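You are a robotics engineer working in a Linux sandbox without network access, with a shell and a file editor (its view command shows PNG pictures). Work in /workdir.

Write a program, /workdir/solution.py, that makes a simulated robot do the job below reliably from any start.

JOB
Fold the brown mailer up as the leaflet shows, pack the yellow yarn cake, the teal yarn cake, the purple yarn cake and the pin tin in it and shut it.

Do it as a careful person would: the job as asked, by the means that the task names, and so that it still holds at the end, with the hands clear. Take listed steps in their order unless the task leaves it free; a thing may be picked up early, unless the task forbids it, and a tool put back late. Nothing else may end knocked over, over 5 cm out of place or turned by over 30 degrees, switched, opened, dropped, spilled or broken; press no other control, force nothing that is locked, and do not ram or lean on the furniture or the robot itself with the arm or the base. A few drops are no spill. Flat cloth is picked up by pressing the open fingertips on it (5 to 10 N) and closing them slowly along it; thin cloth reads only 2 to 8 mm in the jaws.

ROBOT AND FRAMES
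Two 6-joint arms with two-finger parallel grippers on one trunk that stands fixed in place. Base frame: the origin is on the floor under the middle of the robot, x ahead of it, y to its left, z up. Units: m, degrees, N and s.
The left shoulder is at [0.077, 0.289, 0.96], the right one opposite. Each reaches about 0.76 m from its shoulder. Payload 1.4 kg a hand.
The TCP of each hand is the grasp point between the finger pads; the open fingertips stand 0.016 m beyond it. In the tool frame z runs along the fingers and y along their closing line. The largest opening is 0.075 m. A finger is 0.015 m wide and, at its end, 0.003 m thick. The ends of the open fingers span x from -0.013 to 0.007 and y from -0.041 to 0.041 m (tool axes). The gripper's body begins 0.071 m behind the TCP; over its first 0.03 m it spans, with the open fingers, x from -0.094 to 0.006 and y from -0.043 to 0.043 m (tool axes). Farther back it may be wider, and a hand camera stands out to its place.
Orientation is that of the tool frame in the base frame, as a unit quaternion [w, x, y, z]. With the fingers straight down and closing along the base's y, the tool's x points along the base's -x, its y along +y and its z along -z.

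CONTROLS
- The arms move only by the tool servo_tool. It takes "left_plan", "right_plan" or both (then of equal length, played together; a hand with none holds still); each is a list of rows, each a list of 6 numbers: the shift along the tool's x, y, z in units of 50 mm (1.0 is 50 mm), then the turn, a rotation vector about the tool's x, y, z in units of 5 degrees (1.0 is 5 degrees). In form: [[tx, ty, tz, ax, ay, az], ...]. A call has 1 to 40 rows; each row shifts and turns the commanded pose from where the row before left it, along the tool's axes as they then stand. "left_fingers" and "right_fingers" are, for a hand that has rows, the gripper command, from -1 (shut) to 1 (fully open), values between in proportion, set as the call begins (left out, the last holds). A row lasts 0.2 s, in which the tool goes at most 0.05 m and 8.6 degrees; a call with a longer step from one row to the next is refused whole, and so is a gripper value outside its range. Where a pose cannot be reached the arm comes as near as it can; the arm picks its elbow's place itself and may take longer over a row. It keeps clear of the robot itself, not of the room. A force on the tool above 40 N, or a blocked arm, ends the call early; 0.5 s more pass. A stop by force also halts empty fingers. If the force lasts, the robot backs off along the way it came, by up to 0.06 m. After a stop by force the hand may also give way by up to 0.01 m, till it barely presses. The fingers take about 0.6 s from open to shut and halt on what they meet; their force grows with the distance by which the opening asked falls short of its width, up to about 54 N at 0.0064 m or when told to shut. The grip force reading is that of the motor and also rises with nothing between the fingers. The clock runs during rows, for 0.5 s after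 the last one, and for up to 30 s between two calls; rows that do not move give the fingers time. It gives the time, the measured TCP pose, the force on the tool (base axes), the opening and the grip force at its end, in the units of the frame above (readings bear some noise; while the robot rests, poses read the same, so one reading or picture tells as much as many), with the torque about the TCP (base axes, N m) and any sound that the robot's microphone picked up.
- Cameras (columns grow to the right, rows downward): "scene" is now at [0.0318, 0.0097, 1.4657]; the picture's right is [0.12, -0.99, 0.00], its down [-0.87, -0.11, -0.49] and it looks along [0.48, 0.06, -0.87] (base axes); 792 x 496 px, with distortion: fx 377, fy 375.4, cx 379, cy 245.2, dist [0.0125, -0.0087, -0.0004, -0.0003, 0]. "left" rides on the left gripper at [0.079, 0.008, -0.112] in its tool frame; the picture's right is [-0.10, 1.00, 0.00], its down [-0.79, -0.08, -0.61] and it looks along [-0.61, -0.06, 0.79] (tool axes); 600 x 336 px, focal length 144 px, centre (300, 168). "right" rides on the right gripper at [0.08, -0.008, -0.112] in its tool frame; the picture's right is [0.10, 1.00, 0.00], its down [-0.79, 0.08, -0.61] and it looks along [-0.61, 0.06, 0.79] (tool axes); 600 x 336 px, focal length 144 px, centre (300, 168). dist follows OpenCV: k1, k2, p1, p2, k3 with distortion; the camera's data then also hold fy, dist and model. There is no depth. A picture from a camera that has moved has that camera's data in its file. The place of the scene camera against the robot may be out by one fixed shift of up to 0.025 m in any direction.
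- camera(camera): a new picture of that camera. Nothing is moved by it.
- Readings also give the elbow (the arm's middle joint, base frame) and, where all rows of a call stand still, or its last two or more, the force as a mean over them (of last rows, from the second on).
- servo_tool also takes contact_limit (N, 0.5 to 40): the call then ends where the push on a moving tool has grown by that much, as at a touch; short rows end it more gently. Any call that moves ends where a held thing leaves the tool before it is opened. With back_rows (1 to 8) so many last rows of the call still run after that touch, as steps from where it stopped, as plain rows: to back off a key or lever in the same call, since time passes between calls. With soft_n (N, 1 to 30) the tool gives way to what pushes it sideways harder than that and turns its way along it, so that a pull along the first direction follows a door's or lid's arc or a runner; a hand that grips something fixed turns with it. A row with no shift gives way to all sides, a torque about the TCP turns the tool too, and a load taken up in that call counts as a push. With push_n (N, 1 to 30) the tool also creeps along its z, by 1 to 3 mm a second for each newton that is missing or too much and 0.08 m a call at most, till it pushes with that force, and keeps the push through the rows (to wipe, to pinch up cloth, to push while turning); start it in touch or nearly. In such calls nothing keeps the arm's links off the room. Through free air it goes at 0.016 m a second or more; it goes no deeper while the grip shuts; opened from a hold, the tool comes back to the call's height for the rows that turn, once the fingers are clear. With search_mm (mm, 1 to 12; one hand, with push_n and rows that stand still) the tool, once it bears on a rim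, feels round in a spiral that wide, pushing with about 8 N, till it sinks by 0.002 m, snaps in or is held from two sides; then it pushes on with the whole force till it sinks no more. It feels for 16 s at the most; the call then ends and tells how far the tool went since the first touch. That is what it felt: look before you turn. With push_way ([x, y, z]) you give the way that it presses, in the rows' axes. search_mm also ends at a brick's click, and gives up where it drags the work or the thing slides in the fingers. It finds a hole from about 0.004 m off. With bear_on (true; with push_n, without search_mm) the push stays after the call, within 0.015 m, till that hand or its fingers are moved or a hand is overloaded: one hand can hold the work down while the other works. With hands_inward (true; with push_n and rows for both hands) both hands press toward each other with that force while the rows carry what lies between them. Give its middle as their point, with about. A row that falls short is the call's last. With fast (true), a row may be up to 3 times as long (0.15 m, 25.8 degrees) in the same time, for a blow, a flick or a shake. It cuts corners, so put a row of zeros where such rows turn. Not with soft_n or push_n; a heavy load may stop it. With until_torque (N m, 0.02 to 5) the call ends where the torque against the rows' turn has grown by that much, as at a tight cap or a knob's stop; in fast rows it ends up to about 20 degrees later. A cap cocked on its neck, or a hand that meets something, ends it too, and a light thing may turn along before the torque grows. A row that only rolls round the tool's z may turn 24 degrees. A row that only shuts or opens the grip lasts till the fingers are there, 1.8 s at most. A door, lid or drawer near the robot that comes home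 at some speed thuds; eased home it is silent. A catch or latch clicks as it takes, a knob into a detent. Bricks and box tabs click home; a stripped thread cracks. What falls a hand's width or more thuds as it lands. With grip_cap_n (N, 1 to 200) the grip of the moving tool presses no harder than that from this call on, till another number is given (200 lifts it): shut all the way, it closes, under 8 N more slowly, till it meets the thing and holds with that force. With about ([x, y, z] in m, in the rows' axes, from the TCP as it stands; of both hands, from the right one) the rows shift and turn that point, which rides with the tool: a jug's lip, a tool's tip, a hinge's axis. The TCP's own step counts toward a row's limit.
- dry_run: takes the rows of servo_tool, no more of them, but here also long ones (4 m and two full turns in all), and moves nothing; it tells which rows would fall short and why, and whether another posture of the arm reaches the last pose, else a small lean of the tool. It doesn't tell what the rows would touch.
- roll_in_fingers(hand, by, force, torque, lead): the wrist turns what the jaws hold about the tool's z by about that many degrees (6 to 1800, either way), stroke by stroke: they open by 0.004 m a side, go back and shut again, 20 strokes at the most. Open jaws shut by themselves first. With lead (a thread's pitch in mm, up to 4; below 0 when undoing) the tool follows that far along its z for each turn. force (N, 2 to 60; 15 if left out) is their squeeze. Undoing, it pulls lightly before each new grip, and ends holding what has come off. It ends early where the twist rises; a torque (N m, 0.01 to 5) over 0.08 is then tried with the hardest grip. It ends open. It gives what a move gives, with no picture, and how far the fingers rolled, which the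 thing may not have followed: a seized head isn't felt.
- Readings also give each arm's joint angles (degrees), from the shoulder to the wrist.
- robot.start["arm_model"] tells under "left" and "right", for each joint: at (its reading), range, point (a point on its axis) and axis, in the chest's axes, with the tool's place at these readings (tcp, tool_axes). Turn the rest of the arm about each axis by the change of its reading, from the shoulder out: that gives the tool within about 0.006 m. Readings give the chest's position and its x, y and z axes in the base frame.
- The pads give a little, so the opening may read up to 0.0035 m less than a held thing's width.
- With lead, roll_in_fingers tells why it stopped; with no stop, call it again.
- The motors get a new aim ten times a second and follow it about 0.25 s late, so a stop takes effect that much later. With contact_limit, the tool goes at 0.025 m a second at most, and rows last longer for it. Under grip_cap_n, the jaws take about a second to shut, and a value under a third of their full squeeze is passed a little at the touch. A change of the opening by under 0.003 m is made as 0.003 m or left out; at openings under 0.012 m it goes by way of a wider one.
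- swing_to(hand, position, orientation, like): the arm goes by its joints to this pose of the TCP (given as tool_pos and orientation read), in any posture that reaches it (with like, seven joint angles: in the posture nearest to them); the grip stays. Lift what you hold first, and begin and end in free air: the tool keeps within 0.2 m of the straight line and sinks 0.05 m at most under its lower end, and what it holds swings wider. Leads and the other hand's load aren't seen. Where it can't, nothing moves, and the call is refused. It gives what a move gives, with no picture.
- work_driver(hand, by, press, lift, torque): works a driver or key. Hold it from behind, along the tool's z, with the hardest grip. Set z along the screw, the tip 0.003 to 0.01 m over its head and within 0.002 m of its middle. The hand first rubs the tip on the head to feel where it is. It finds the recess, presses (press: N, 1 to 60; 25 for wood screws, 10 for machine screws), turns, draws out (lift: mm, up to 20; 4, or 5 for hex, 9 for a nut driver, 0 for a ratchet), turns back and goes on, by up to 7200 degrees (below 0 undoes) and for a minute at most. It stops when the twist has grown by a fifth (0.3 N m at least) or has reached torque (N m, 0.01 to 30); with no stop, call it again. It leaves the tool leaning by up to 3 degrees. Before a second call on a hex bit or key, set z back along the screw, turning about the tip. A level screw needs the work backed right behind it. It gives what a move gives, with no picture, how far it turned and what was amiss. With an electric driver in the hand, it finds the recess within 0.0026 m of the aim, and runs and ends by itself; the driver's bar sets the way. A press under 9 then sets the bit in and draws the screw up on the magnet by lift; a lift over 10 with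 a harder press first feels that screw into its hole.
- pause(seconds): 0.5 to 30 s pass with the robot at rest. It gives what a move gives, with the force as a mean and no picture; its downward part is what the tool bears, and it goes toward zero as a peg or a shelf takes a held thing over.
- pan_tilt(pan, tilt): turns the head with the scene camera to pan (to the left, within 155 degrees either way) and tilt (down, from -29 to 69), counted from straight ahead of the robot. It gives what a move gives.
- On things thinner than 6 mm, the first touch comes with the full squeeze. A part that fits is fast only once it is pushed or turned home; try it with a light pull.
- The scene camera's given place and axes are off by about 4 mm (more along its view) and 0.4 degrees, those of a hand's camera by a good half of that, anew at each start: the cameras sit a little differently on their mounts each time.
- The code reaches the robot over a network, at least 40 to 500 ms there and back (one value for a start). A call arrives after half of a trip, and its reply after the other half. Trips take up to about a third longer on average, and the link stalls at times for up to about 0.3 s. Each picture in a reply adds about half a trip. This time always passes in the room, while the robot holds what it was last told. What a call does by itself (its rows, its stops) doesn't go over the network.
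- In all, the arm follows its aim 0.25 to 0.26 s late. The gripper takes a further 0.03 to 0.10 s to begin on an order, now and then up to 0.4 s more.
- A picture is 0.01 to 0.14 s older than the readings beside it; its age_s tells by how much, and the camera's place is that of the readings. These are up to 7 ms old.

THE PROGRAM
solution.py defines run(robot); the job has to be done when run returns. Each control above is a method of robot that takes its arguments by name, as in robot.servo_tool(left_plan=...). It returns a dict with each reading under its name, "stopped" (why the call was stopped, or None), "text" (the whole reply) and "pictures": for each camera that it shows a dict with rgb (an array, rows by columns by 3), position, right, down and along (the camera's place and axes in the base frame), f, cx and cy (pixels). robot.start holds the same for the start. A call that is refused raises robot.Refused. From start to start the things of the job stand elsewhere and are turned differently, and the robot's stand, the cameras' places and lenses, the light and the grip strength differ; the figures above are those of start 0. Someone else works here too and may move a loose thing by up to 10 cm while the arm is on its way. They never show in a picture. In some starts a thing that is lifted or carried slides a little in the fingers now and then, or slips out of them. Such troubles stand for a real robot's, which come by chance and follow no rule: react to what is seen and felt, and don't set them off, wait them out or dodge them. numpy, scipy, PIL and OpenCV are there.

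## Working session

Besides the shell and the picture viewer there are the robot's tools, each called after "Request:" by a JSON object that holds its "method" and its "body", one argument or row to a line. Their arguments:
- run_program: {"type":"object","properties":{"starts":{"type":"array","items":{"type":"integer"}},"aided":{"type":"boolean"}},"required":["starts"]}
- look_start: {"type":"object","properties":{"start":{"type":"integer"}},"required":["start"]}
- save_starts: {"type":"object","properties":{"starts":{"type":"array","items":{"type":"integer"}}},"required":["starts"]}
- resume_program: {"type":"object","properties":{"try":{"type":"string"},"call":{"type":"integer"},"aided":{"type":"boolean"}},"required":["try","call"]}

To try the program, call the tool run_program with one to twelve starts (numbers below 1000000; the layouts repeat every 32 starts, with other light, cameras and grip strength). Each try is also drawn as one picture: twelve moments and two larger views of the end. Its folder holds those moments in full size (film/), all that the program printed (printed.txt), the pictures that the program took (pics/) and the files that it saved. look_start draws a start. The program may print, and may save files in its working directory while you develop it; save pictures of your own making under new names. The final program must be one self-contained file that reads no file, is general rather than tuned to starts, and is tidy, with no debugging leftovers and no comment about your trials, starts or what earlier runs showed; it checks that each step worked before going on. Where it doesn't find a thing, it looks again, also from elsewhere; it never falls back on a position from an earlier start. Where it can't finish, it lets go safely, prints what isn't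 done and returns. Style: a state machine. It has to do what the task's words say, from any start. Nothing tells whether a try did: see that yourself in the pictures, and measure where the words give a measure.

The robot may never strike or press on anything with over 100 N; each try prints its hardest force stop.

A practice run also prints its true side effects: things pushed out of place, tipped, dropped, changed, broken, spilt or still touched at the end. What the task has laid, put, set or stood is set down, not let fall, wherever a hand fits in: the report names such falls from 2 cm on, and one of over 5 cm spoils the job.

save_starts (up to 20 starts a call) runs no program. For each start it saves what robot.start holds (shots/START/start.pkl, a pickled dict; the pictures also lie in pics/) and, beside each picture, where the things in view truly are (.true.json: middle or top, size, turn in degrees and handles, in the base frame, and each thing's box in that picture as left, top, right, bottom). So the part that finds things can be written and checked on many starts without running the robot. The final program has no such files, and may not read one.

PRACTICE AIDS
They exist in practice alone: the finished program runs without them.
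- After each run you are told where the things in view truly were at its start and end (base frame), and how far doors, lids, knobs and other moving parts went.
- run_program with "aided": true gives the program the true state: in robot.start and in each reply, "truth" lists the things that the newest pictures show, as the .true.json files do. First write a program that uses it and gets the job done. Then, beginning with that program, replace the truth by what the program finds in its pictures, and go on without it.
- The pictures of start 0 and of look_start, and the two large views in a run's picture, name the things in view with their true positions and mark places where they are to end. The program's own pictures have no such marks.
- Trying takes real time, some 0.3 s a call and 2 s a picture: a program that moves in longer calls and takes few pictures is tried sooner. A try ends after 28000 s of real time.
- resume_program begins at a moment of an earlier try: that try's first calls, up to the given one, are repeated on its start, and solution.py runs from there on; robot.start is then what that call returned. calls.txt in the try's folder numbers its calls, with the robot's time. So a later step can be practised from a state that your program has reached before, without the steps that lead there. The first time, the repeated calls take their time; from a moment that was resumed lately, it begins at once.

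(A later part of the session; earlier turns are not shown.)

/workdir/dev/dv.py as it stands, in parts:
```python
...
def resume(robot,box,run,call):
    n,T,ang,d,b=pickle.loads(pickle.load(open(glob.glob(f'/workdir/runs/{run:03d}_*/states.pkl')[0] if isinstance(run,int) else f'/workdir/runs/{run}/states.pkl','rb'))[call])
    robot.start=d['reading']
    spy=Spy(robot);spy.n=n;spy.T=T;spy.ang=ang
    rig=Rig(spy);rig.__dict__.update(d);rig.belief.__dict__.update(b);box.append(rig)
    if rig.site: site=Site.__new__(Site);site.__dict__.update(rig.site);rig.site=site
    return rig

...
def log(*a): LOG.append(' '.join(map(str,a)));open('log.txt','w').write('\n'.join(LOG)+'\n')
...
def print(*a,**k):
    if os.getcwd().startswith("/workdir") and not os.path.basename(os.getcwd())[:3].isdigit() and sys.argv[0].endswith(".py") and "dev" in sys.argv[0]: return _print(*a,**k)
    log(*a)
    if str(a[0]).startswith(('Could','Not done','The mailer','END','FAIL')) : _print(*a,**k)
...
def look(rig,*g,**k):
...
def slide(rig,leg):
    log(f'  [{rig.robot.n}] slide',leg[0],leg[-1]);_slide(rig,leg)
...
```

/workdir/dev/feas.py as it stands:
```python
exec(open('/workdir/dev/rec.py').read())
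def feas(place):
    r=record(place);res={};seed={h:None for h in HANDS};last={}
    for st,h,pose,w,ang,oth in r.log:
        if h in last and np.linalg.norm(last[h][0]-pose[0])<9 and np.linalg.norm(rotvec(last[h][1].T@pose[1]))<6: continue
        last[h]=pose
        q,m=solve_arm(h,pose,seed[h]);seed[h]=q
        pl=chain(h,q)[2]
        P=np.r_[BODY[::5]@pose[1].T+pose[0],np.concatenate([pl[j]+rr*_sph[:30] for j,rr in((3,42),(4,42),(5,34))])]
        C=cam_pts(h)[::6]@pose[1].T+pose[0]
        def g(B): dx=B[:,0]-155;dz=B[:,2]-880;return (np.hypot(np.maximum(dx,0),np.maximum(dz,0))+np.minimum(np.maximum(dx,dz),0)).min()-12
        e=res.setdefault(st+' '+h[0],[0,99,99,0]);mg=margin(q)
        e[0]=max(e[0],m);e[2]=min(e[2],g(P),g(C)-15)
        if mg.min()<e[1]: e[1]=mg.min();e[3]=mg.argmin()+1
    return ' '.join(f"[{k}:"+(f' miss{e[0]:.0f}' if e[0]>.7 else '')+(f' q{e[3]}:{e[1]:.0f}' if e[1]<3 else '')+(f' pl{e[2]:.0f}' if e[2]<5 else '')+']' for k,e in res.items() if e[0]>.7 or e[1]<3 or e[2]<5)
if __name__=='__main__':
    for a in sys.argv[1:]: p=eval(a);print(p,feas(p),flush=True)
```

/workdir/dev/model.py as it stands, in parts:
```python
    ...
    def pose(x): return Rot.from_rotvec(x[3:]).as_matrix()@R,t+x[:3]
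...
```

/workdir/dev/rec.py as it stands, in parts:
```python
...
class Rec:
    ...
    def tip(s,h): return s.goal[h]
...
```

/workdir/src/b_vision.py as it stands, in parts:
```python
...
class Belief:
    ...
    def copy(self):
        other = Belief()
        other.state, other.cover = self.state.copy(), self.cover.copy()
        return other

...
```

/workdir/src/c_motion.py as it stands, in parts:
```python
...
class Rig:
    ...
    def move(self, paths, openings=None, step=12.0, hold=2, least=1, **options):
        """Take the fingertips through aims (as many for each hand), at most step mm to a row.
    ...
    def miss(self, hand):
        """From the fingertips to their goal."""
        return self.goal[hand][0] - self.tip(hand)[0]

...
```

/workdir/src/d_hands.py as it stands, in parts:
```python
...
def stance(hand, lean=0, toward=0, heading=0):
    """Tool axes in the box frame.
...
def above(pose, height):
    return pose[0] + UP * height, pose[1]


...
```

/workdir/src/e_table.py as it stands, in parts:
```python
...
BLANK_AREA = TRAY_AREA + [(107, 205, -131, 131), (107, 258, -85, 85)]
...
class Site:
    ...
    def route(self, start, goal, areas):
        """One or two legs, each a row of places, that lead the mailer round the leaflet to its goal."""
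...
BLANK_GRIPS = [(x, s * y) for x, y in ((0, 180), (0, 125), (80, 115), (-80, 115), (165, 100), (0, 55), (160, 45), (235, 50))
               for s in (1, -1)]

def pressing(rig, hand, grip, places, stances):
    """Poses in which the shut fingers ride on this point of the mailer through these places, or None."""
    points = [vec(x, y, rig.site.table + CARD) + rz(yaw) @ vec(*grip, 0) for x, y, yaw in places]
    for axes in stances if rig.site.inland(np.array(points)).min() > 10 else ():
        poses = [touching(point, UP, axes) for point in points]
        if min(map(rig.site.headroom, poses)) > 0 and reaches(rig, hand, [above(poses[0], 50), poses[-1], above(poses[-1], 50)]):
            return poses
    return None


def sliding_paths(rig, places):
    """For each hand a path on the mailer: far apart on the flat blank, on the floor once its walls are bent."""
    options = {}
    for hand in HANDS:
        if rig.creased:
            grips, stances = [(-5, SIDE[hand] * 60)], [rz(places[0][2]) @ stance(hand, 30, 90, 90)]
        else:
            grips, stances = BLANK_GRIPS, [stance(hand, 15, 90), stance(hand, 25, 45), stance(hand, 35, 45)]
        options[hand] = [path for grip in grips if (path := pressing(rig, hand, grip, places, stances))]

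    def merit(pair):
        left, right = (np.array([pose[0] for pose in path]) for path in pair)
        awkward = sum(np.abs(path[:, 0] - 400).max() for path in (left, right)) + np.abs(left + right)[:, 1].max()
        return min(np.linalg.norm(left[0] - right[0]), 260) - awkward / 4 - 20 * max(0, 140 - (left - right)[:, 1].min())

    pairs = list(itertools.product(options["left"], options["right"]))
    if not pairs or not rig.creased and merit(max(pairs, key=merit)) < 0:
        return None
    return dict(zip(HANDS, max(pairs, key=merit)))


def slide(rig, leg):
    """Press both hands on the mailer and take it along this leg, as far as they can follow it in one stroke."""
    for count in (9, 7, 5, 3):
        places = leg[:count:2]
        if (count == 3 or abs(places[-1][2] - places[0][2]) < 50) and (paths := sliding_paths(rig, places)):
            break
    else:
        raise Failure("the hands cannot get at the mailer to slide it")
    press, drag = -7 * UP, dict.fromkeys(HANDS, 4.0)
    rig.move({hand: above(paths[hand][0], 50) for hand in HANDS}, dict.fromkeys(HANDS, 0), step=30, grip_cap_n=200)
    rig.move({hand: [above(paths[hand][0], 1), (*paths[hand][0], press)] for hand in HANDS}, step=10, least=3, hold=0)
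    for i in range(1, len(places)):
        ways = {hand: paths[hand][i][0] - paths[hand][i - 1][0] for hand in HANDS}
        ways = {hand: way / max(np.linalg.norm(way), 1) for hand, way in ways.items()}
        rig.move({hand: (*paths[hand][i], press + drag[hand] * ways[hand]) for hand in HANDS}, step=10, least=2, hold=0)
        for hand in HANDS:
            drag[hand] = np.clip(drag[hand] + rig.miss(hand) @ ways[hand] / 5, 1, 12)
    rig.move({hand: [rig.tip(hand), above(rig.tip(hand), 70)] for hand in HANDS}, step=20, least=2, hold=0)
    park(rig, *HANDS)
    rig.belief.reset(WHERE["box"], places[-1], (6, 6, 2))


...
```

```bash
cd /workdir; python3 - <<'E'
import re
s=open('src/e_table.py').read()
a=s.index("    press, drag = -7 * UP, dict.fromkeys(HANDS, 4.0)")
b=s.index("    rig.move({hand: [rig.tip(hand), above(rig.tip(hand), 70)]")
s=s[:a]+'''    press, level = -8 * UP, vec(1, 1, 0)
    rig.move({hand: above(paths[hand][0], 50) for hand in HANDS}, dict.fromkeys(HANDS, 0), step=30, grip_cap_n=200)
    rig.move({hand: [above(paths[hand][0], 1), (*paths[hand][0], press)] for hand in HANDS}, step=10, least=3, hold=1)
    landed, pull = {hand: rig.miss(hand) * level for hand in HANDS}, dict.fromkeys(HANDS, 0)
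    ways = {hand: np.diff([pose[0] for pose in paths[hand]], axis=0) for hand in HANDS}
    for i in [*range(len(places) - 1), *[len(places) - 2] * 3]:
        drag = {hand: DRAG * ways[hand][i] / max(np.linalg.norm(ways[hand][i]), 2) + pull[hand] for hand in HANDS}
        rig.move({hand: (*paths[hand][i + 1], press + drag[hand]) for hand in HANDS}, step=10, least=3, hold=1)
        lags = {hand: rig.miss(hand) * level - landed[hand] for hand in HANDS}
        DBG and print('    ', *[f'{hand[0]} lag{lags[hand][:2]} z{rig.miss(hand)[2]:.1f} F{drag[hand][:2]}' for hand in HANDS])
        if i == len(places) - 2 and max(map(np.linalg.norm, lags.values())) < 2.5:
            break
        pull = {hand: np.clip(pull[hand] + lags[hand] * GAIN, -3, 3) for hand in HANDS}
'''+s[b:]
s=s.replace("def pressing(","DRAG, GAIN, DBG = 1.5, 0.07, True\n\n\ndef pressing(")
open('src/e_table.py','w').write(s)
E
cat > solution.py <<'E'
exec(open('/workdir/dev/dv.py').read())
@dev
def run(robot,box):
    rig=resume(robot,box,92,157)
    for goal in [(390,-20,8),(390,-20,0),(380,-40,0),(400,-10,-4),(390,-20,0),(390,-20,20),(390,-20,0)]:
        look(rig)
        place = rig.belief["box"].copy()
        slide(rig,rig.site.route(place,vec(*goal),BLANK_AREA)[0])
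    look(rig)
E
python3 dev/feas.py 390,-20,8 390,-20,-8 380,-20,6 380,-20,-6 402,-20,6 402,-20,-6 390,0,6 390,-42,-6 390,0,-6 390,-42,6
```

```text
(390, -20, 8) [pry_flap front r: miss3 q4:0] [pry_flap left inner l: miss1 q4:0] [raise_back r: miss2 q3:0] [fold_ears left l: pl-8] [raise_side left l: pl-1] [roll_side right l: pl3] [roll_side left r: pl-21] [roll_side left l: pl-2] [crease_tuck left r: pl-21] [crease_tuck left l: miss1 q4:0] [shut_lid left r: pl-21]
(390, -20, -8) [pry_flap front r: q4:3] [pry_flap left inner l: q4:3] [raise_back r: q4:0] [swing_front r: pl-11] [crease_front r: pl2] [fold_ears right r: pl-3] [raise_side right r: pl-7] [roll_side right r: pl-5] [roll_side left r: pl-43] [crease_tuck left r: pl-43] [crease_tuck left l: miss1 q4:0] [shut_lid left r: pl-43] [shut_lid left l: miss2 q4:0]
(380, -20, 6) [pry_flap front r: miss2 q4:0] [pry_flap left inner l: q4:0] [swing_front r: q3:2] [fold_ears left l: pl-10] [raise_side left l: pl-2] [roll_side right l: pl-3] [roll_side left r: pl-32] [roll_side left l: pl-8] [crease_tuck left r: pl-32] [crease_tuck left l: miss1 q4:0 pl2] [shut_lid left r: pl-32]
(380, -20, -6) [raise_back r: q4:0] [swing_front r: q3:3 pl-13] [crease_front r: pl-1] [fold_ears right r: q3:3 pl-5] [raise_side right r: pl-8] [roll_side right r: pl-9] [roll_side left r: pl-49] [crease_tuck left r: pl-49] [crease_tuck left l: miss2 q4:0] [shut_lid left r: pl-49] [shut_lid left l: q4:0]
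(402, -20, 6) [pry_flap front r: miss4 q4:0] [pry_flap left inner l: miss1 q4:0] [raise_back r: miss1 q3:0] [roll_side left r: pl-16] [crease_tuck left r: pl-16] [crease_tuck left l: miss1 q4:0] [shut_lid left r: pl-16]
(402, -20, -6) [pry_flap front r: miss1 q4:0] [pry_flap left inner l: q4:0] [swing_front r: pl1] [roll_side left r: pl-32] [crease_tuck left r: pl-32] [crease_tuck left l: miss1 q4:0] [shut_lid left r: pl-32] [shut_lid left l: miss2 q4:0]
(390, 0, 6) [pry_flap front r: miss4 q4:0] [pry_flap left inner l: q4:2] [fold_ears left l: pl0] [roll_side left r: pl-24] [roll_side left l: pl2] [crease_tuck left r: pl-24] [crease_tuck left l: miss2 q4:0] [shut_lid left r: pl-24]
(390, -42, -6) [pry_flap front r: q4:3] [pry_flap left inner l: miss1 q4:0] [raise_back r: q4:2] [swing_front r: q3:0 pl-7] [fold_ears right r: q3:3 pl5] [raise_side right r: pl1] [roll_side right r: pl1] [roll_side left r: pl-41] [crease_tuck left r: pl-41] [crease_tuck left l: q4:0] [shut_lid left r: pl-41] [shut_lid left l: miss2 q4:0]
(390, 0, -6) [pry_flap front r: q4:0] [pry_flap right inner r: q4:2] [raise_back r: q4:1] [swing_front r: pl-7] [fold_ears right r: pl5] [raise_side right r: pl1] [roll_side right r: pl1] [roll_side left r: pl-41] [crease_tuck left r: pl-41] [crease_tuck left l: miss2 q4:0] [shut_lid left r: pl-41] [shut_lid left l: q4:0]
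(390, -42, 6) [pry_flap front r: miss2 q4:0] [pry_flap left inner l: miss2 q4:0] [raise_back r: miss1 q4:0] [swing_front r: q3:2] [fold_ears left l: pl0] [roll_side left r: pl-25] [roll_side left l: pl2] [crease_tuck left r: pl-25] [crease_tuck left l: q4:0 pl4] [shut_lid left r: pl-25]
```

Request:
{"method": "resume_program", "body": {
  "try": "092_start12",
  "call": 157,
  "aided": true
}}

```text
start 12: the program ran to its end; ended at 463 s after 73 calls; force stops 0; side effects: none; picture: runs/093_start12/film.png
truly, at the start (base frame, m): brown mailer middle [0.384, -0.015, 0.721], turned -78.0 degrees; yellow yarn cake middle [0.503, -0.303, 0.734], turned 29.0 degrees; brown mailer inside top [0.388, -0.015, 0.723], turned -78.0 degrees; teal yarn cake middle [0.309, -0.266, 0.734], turned -35.0 degrees; purple yarn cake middle [0.41, 0.251, 0.734], turned -152.0 degrees; pin tin middle [0.492, 0.182, 0.73], turned 15.0 degrees; brown mailer right front ear middle [0.33, -0.147, 0.721], turned to -0.0 degrees (shut 90.0, open 0.0); brown mailer right wall top middle [0.415, -0.167, 0.721], turned to 0.0 degrees (shut 90.0, open 0.0); brown mailer right inner wall middle [0.421, -0.196, 0.721], turned to 0.0 degrees (shut 90.0, open 0.0); brown mailer right outer wall middle [0.409, -0.138, 0.721], turned to -0.0 degrees (shut 90.0, open 0.0); brown mailer right back ear middle [0.485, -0.116, 0.721], turned to 0.0 degrees (shut 90.0, open 0.0); brown mailer front wall middle [0.305, -0.031, 0.721], turned to 0.0 degrees (shut 90.0, open 0.0); brown mailer back wall middle [0.463, 0.001, 0.721], turned to -0.0 degrees (shut 90.0, open 0.0); brown mailer right lid wing middle [0.562, -0.087, 0.721], turned to 0.0 degrees (shut 90.0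, open 0.0); brown mailer lid middle [0.54, 0.016, 0.721], turned to -0.0 degrees (shut 90.0, open 0.0); brown mailer left front ear middle [0.283, 0.085, 0.721], turned to -0.0 degrees (shut 90.0, open 0.0)
truly, at the end (base frame, m): brown mailer middle [0.392, -0.021, 0.722], turned -90.0 degrees; yellow yarn cake middle [0.532, -0.361, 0.734], turned 29.0 degrees; brown mailer inside top [0.396, -0.021, 0.723], turned -90.0 degrees; teal yarn cake middle [0.599, -0.357, 0.734], turned -50.0 degrees; purple yarn cake middle [0.405, 0.353, 0.734], turned -151.0 degrees; pin tin middle [0.543, 0.232, 0.73], turned 15.0 degrees; brown mailer right inner wall middle [0.392, -0.205, 0.722], turned to -0.0 degrees (shut 90.0, open 0.0); brown mailer right wall top middle [0.392, -0.176, 0.722], turned to 0.1 degrees (shut 90.0, open 0.0); brown mailer right front ear middle [0.312, -0.139, 0.722], turned to 0.0 degrees (shut 90.0, open 0.0); brown mailer left inner wall middle [0.391, 0.163, 0.722], turned to 0.0 degrees (shut 90.0, open 0.0); brown mailer right outer wall middle [0.392, -0.146, 0.722], turned to -0.0 degrees (shut 90.0, open 0.0); brown mailer left wall top middle [0.391, 0.134, 0.722], turned to -0.0 degrees (shut 90.0, open 0.0); brown mailer left front ear middle [0.312, 0.097, 0.722], turned to 0.0 degrees (shut 90.0, open 0.0); brown mailer left outer wall middle [0.391, 0.104, 0.722], turned to 0.0 degrees (shut 90.0, open 0.0); brown mailer right back ear middle [0.471, -0.139, 0.722], turned to 0.0 degrees (shut 90.0, open 0.0); brown mailer left back ear middle [0.471, 0.098, 0.722], turned to 0.0 degrees (shut 90.0, open 0.0)
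truly, parts that move: brown mailer right front ear turns from 90 (shut) to 0 (open) degrees: -0 at the start, -0 to -0 on the way, 0 at the end; brown mailer right wall top turns from 90 (shut) to 0 (open) degrees: 0 at the start, 0 to 0.1 on the way, 0.1 at the end; brown mailer right inner wall turns from 90 (shut) to 0 (open) degrees: 0 at the start, 0 to 0 on the way, -0 at the end; brown mailer right outer wall turns from 90 (shut) to 0 (open) degrees: -0 at the start, -0 to -0 on the way, -0 at the end; brown mailer right back ear turns from 90 (shut) to 0 (open) degrees: 0 at the start, 0 to 0 on the way, 0 at the end; brown mailer front wall turns from 90 (shut) to 0 (open) degrees: 0 at the start, 0 to 0 on the way, 0 at the end; brown mailer back wall turns from 90 (shut) to 0 (open) degrees: -0 at the start, -0 to -0 on the way, -0 at the end; brown mailer right lid wing turns from 90 (shut) to 0 (open) degrees: 0 at the start, 0 to 0 on the way, 0 at the end
END call 230
```

```bash
cd /workdir; cat runs/093_start12/log.txt | cut -c1-150
```

```text
  [158] box[388. -19.   1.] e[ 1.3 -1.3 -0.3]
  [158] slide [389.3 -20.3   0.7] [390. -20.   8.]
     l lag[-2.7  0.5] z2.1 F[-1.5 -0. ] r lag[3.5 0.4] z3.3 F[1.5 0.1]
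     l lag[-7.9  0.5] z2.1 F[-1.7 -0. ] r lag[7.1 0.7] z3.3 F[1.7 0.1]
     l lag[-2.6  0.6] z2.3 F[-2.2 -0.1] r lag[6.2 0.5] z3.1 F[2.2 0.2]
     l lag[-3.4  0.6] z2.6 F[-2.4 -0.1] r lag[3.5 0.6] z3.3 F[2.7 0.3]
     l lag[11.4 -0.2] z1.7 F[-2.6 -0. ] r lag[-2.1 -0. ] z3.2 F[2.9 0.4]
     l lag[11.  -1.7] z1.9 F[-1.8 -0. ] r lag[-3.   0.3] z2.8 F[2.8 0.4]
     l lag[10.3 -1.7] z1.8 F[-1.1 -0.1] r lag[-2.8 -0.4] z2.5 F[2.5 0.4]
  [170] box[391. -18.   7.] e[ 0.7 -1.4 -0.2]
  [170] slide [391.7 -19.4   6.8] [390. -20.   0.]
     l lag[ 3.5 -0.5] z2.8 F[1.5 0.1] r lag[-2.8 -0.7] z2.8 F[-1.5 -0.2]
     l lag[ 7.7 -0.4] z2.6 F[1.7 0. ] r lag[-6.4 -1.2] z2.9 F[-1.7 -0.2]
     l lag[ 4.  -0.9] z2.6 F[ 2.3 -0. ] r lag[-4.3 -0.3] z2.8 F[-2.1 -0.2]
     l lag[ 0.2 -1.7] z2.5 F[ 2.6 -0.1] r lag[-1.   0.2] z2.9 F[-2.4 -0.2]
  [179] box[390. -18.   2.] e[ 0.8 -1.9  0.1]
  [179] slide [390.8 -19.9   2.1] [380. -40.   0.]
     l lag[-0.7 -2.5] z2.1 F[-0.3 -1.5] r lag[-3.1 -2. ] z3.1 F[-0.9 -1.2]
     l lag[-1.5 -2.3] z1.9 F[-0.4 -1.6] r lag[-3.4 -2. ] z3.2 F[-1.1 -1.3]
     l lag[-1.6 -2.5] z2.2 F[-0.5 -1.8] r lag[-4.2 -3.2] z3.2 F[-1.4 -1.5]
     l lag[-1.   0.6] z2.0 F[-0.6 -2. ] r lag[-0.7  0.9] z3.1 F[-1.7 -1.7]
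  [188] box[382. -35.   1.] e[-0.1 -1.8 -0.6]
  [188] slide [381.9 -36.8   0.4] [400. -10.  -4.]
     l lag[3.5 2.4] z3.1 F[1.1 1. ] r lag[1.2 2.4] z2.9 F[0.5 1.4]
     l lag[1.6 1.2] z2.9 F[1.4 1.1] r lag[0.7 2.9] z3.0 F[0.5 1.6]
     l lag[2.8 1.4] z2.8 F[1.5 1.2] r lag[1.2 4. ] z3.0 F[0.6 1.8]
     l lag[ 0.6 -1.1] z2.7 F[1.7 1.3] r lag[0.6 4. ] z2.9 F[0.7 2.1]
     l lag[-3.4 -2.7] z2.3 F[1.8 1.2] r lag[0.3 2.5] z2.8 F[0.7 2.4]
     l lag[-3.9 -2.5] z2.5 F[1.5 1. ] r lag[0.1 2.1] z2.6 F[0.7 2.5]
     l lag[-3.9 -2.2] z2.1 F[1.2 0.9] r lag[-0.   2.1] z2.6 F[0.7 2.7]
  [200] box[398. -13.  -3.] e[ 0.  -1.8 -0.2]
  [200] slide [398.  -14.8  -3.2] [390. -20.   0.]
     l lag[-3.1  0.2] z2.1 F[-1.5 -0.4] r lag[-0.5 -0.7] z3.1 F[-0.2 -1. ]
     l lag[-5.2 -0.1] z2.2 F[-1.7 -0.4] r lag[-1.2 -0.9] z2.8 F[-0.2 -1.1]
     l lag[-5.7 -0.3] z2.3 F[-2.  -0.4] r lag[-1.7 -0.8] z3.0 F[-0.3 -1.1]
     l lag[-1.7 -0.5] z2.2 F[-2.4 -0.4] r lag[-1.6 -1. ] z3.2 F[-0.4 -1.2]
  [209] box[393. -16.  -1.] e[ 0.5 -1.9 -0.1]
  [209] slide [393.5 -17.9  -1.1] [390. -20.  20.]
     l lag[-11.2   0.8] z2.2 F[-1.5 -0.1] r lag[7.6 0.8] z3.3 F[ 1.5 -0. ]
     l lag[-5.6  0. ] z2.4 F[-2.3 -0.2] r lag[10.1  0.8] z3.3 F[2.  0.2]
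     l lag[-3.3  0. ] z2.3 F[-2.6 -0.3] r lag[6.6 1. ] z3.3 F[2.7 0.4]
     l lag[-0.3  0.1] z2.1 F[-2.8 -0.4] r lag[2.3 0.1] z3.2 F[3.1 0.6]
  [218] box[393. -16.  14.] e[-0.4 -1.4  0.2]
  [218] slide [392.6 -17.4  14.2] [390. -20.   0.]
     l lag[7.1 0.3] z2.7 F[1.5 0.3] r lag[-5.6 -1.1] z3.0 F[-1.4 -0.4]
     l lag[10.  -0.7] z2.7 F[2.  0.2] r lag[-7.3 -2.4] z3.1 F[-1.9 -0.4]
     l lag[ 6.3 -1.5] z2.6 F[2.7 0. ] r lag[-4.7 -1.1] z3.3 F[-2.4 -0.5]
     l lag[ 2.4 -1.1] z2.8 F[ 3.1 -0.2] r lag[-4.2  0.3] z2.9 F[-2.7 -0.5]
     l lag[-15.4   1.6] z2.2 F[ 3.3 -0.2] r lag[5.8 3.1] z2.5 F[-3.  -0.5]
     l lag[-16.5   2.9] z2.4 F[ 2.2 -0.1] r lag[7.5 3. ] z2.6 F[-2.6 -0.2]
     l lag[-16.5   2.9] z2.5 F[1.1 0.1] r lag[7.4 3.1] z2.7 F[-2.1 -0. ]
  [230] box[392. -21.   0.] e[-0.6 -1.4 -0.1]
END call 230
```

```bash
cd /workdir; python3 - <<'E'
s=open('src/e_table.py').read()
s=s.replace("grips, stances = BLANK_GRIPS, [stance(hand, 15, 90), stance(hand, 25, 45), stance(hand, 35, 45)]","grips, stances = BLANK_GRIPS, STN(hand)")
s=s.replace("DRAG, GAIN, DBG = 1.5, 0.07, True","DRAG, GAIN, DBG, PRESS, OPEN = 2.2, 0.05, True, 8, 0\nSTN = lambda hand: [stance(hand, 15, 90), stance(hand, 25, 45), stance(hand, 35, 45)]")
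s=s.replace("press, level = -8 * UP","press, level = -PRESS * UP")
open('src/e_table.py','w').write(s)
E
cat > solution.py <<'E'
exec(open('/workdir/dev/dv.py').read())
@dev
def run(robot,box):
    global STN,PRESS,DRAG
    rig=resume(robot,box,92,157)
    for args,PRESS,DRAG in [((20,90,90),8,2.2),((0,90,0),8,2.2),((20,0,0),8,2.2),((15,90,0),14,4),((20,90,90),14,4)]:
        STN=lambda hand:[stance(hand,*args)]
        log('STANCE',args,PRESS)
        for goal in [(390,-20,20),(390,-20,0)]:
            look(rig)
            place = rig.belief["box"].copy()
            slide(rig,rig.site.route(place,vec(*goal),BLANK_AREA)[0])
        look(rig)
E
```

```text
(no output)
```

Request:
{"method": "resume_program", "body": {
  "try": "092_start12",
  "call": 157,
  "aided": true
}}

```text
start 12: the program ran to its end; ended at 555 s after 123 calls; force stops 0; side effects: none; picture: runs/094_start12/film.png
truly, at the start (base frame, m): brown mailer middle [0.384, -0.015, 0.721], turned -78.0 degrees; yellow yarn cake middle [0.503, -0.303, 0.734], turned 29.0 degrees; brown mailer inside top [0.388, -0.015, 0.723], turned -78.0 degrees; teal yarn cake middle [0.309, -0.266, 0.734], turned -35.0 degrees; purple yarn cake middle [0.41, 0.251, 0.734], turned -152.0 degrees; pin tin middle [0.492, 0.182, 0.73], turned 15.0 degrees; brown mailer right front ear middle [0.33, -0.147, 0.721], turned to -0.0 degrees (shut 90.0, open 0.0); brown mailer right wall top middle [0.415, -0.167, 0.721], turned to 0.0 degrees (shut 90.0, open 0.0); brown mailer right inner wall middle [0.421, -0.196, 0.721], turned to 0.0 degrees (shut 90.0, open 0.0); brown mailer right outer wall middle [0.409, -0.138, 0.721], turned to -0.0 degrees (shut 90.0, open 0.0); brown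 mailer right back ear middle [0.485, -0.116, 0.721], turned to 0.0 degrees (shut 90.0, open 0.0); brown mailer front wall middle [0.305, -0.031, 0.721], turned to 0.0 degrees (shut 90.0, open 0.0); brown mailer back wall middle [0.463, 0.001, 0.721], turned to -0.0 degrees (shut 90.0, open 0.0); brown mailer right lid wing middle [0.562, -0.087, 0.721], turned to 0.0 degrees (shut 90.0, open 0.0); brown mailer lid middle [0.54, 0.016, 0.721], turned to -0.0 degrees (shut 90.0, open 0.0); brown mailer left front ear middle [0.283, 0.085, 0.721], turned to -0.0 degrees (shut 90.0, open 0.0)
truly, at the end (base frame, m): brown mailer middle [0.393, -0.021, 0.722], turned -87.0 degrees; yellow yarn cake middle [0.532, -0.361, 0.734], turned 29.0 degrees; brown mailer inside top [0.397, -0.021, 0.723], turned -87.0 degrees; teal yarn cake middle [0.599, -0.357, 0.734], turned -50.0 degrees; purple yarn cake middle [0.405, 0.353, 0.734], turned -151.0 degrees; pin tin middle [0.543, 0.232, 0.73], turned 15.0 degrees; brown mailer right inner wall middle [0.402, -0.205, 0.722], turned to -0.0 degrees (shut 90.0, open 0.0); brown mailer right wall top middle [0.401, -0.176, 0.722], turned to 0.2 degrees (shut 90.0, open 0.0); brown mailer right front ear middle [0.32, -0.143, 0.722], turned to 0.0 degrees (shut 90.0, open 0.0); brown mailer left inner wall middle [0.384, 0.163, 0.722], turned to 0.0 degrees (shut 90.0, open 0.0); brown mailer right outer wall middle [0.399, -0.146, 0.721], turned to -0.0 degrees (shut 90.0, open 0.0); brown mailer left wall top middle [0.385, 0.134, 0.722], turned to -0.0 degrees (shut 90.0, open 0.0); brown mailer left front ear middle [0.308, 0.093, 0.722], turned to 0.0 degrees (shut 90.0, open 0.0); brown mailer left outer wall middle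 [0.387, 0.104, 0.722], turned to 0.0 degrees (shut 90.0, open 0.0); brown mailer right back ear middle [0.478, -0.135, 0.722], turned to 0.0 degrees (shut 90.0, open 0.0); brown mailer left back ear middle [0.466, 0.101, 0.722], turned to 0.0 degrees (shut 90.0, open 0.0)
truly, parts that move: brown mailer right front ear turns from 90 (shut) to 0 (open) degrees: -0 at the start, -0 to -0 on the way, 0 at the end; brown mailer right wall top turns from 90 (shut) to 0 (open) degrees: 0 at the start, 0 to 0.2 on the way, 0.2 at the end; brown mailer right inner wall turns from 90 (shut) to 0 (open) degrees: 0 at the start, 0 to 0 on the way, -0 at the end; brown mailer right outer wall turns from 90 (shut) to 0 (open) degrees: -0 at the start, -0 to -0 on the way, -0 at the end; brown mailer right back ear turns from 90 (shut) to 0 (open) degrees: 0 at the start, 0 to 0 on the way, 0 at the end; brown mailer front wall turns from 90 (shut) to 0 (open) degrees: 0 at the start, 0 to 0 on the way, 0 at the end; brown mailer back wall turns from 90 (shut) to 0 (open) degrees: -0 at the start, -0 to -0 on the way, -0 at the end; brown mailer right lid wing turns from 90 (shut) to 0 (open) degrees: 0 at the start, 0 to 0 on the way, 0 at the end
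END call 280
```

```bash
cd /workdir; cat runs/094_start12/log.txt | cut -c1-150 | awk '/lag/{l=$0;n++; if(n%4==0)print l; next}{n=0;print}'
```

```text
STANCE (20, 90, 90) 8
  [158] box[388. -19.   1.] e[ 1.3 -1.3 -0.3]
  [158] slide [389.3 -20.3   0.7] [390. -20.  20.]
     l lag[-2.7  0. ] z2.2 F[-2.7 -0.8] r lag[4.  2.4] z2.9 F[3.5 1. ]
  [170] box[398. -15.  16.] e[ 0.1 -1.4 -0.6]
  [170] slide [398.1 -16.4  15.4] [390. -20.   0.]
     l lag[ 1.1 -2. ] z2.3 F[ 3.1 -0.2] r lag[-3.  -0.1] z2.9 F[-3.  -0.4]
  [180] box[391. -20.   4.] e[ 0.  -1.5 -0.6]
STANCE (0, 90, 0) 8
  [181] box[391. -20.   4.] e[ 0.1 -1.5 -0.6]
  [181] slide [391.1 -21.5   3.4] [390. -20.  20.]
     l lag[-3.1  2. ] z1.6 F[-2.7 -0.5] r lag[3.8 1. ] z3.0 F[3. 1.]
  [191] box[394. -17.  15.] e[-1.  -2.1  0.2]
  [191] slide [393.  -19.1  15.2] [390. -20.   0.]
     l lag[ 3.6 -0.3] z2.1 F[ 2.6 -0. ] r lag[-4.8 -1. ] z2.4 F[-2.9 -0.3]
  [203] box[394. -19.   4.] e[-0.9 -1.3 -0.3]
STANCE (20, 0, 0) 8
  [204] box[394. -19.   4.] e[-0.9 -1.2 -0.3]
  [204] slide [393.1 -20.2   3.7] [390. -20.  20.]
   ![210] None ["left hand out of reach, approached as far as the arm can: row 1 (row 1: the arm would meet the robot's body; short by 0.005 m and 0.0
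   ![211] None ["left hand out of reach, approached as far as the arm can: row 1 (row 1: the arm would meet the robot's body; short by 0.025 m and 3.0
   ![212] None ["left hand out of reach, approached as far as the arm can: row 1 (row 1: the arm would meet the robot's body; short by 0.027 m and 4.0
   ![213] None ["left hand out of reach, approached as far as the arm can: row 1 (row 1: the arm would meet the robot's body; short by 0.03 m and 4.0 
   ![214] None ["left hand out of reach, approached as far as the arm can: row 1 (row 1: the arm would meet the robot's body; short by 0.02 m and 3.0 
  [218] box[414.  -8.  19.] e[-3.  -2.9  0. ]
  [218] slide [411.  -10.9  19. ] [390. -20.   0.]
     l lag[ 3.9 -1.2] z2.6 F[ 3.  -0.5] r lag[-5.  -0.5] z3.2 F[-2.7 -0.5]
  [230] box[400. -20.   6.] e[-3.3 -2.  -0.3]
STANCE (15, 90, 0) 14
  [231] box[400. -20.   6.] e[-3.3 -2.  -0.2]
  [231] slide [396.7 -22.    5.8] [390. -20.  20.]
     l lag[-2.7 -1.6] z3.7 F[-4.6 -1.2] r lag[4.  2.8] z3.9 F[3.9 2. ]
  [243] box[399. -14.  20.] e[-3.9 -2.8 -0.4]
  [243] slide [395.1 -16.8  19.6] [390. -20.   0.]
     l lag[ 9.  -2.6] z3.5 F[ 5.5 -0.1] r lag[-4.3  0.4] z5.1 F[-4.7 -0.5]
  [255] box[395. -19.   4.] e[-4.2 -2.7 -0.3]
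STANCE (20, 90, 90) 14
  [256] box[395. -19.   4.] e[-4.2 -2.7 -0.3]
  [256] slide [390.8 -21.7   3.7] [390. -20.  20.]
     l lag[-1.9 -1.5] z4.0 F[-4.7 -1.3] r lag[9.2 3.1] z3.6 F[5.4 1.8]
  [268] box[404. -12.  18.] e[-4.3 -3.2 -0.4]
  [268] slide [399.7 -15.2  17.6] [390. -20.   0.]
     l lag[ 8.9 -2.4] z3.2 F[ 5.8 -0.2] r lag[-4.8 -0.2] z5.3 F[-4.7 -0.7]
  [280] box[393. -21.   3.] e[-4.3 -2.6 -0.4]
END call 280
```

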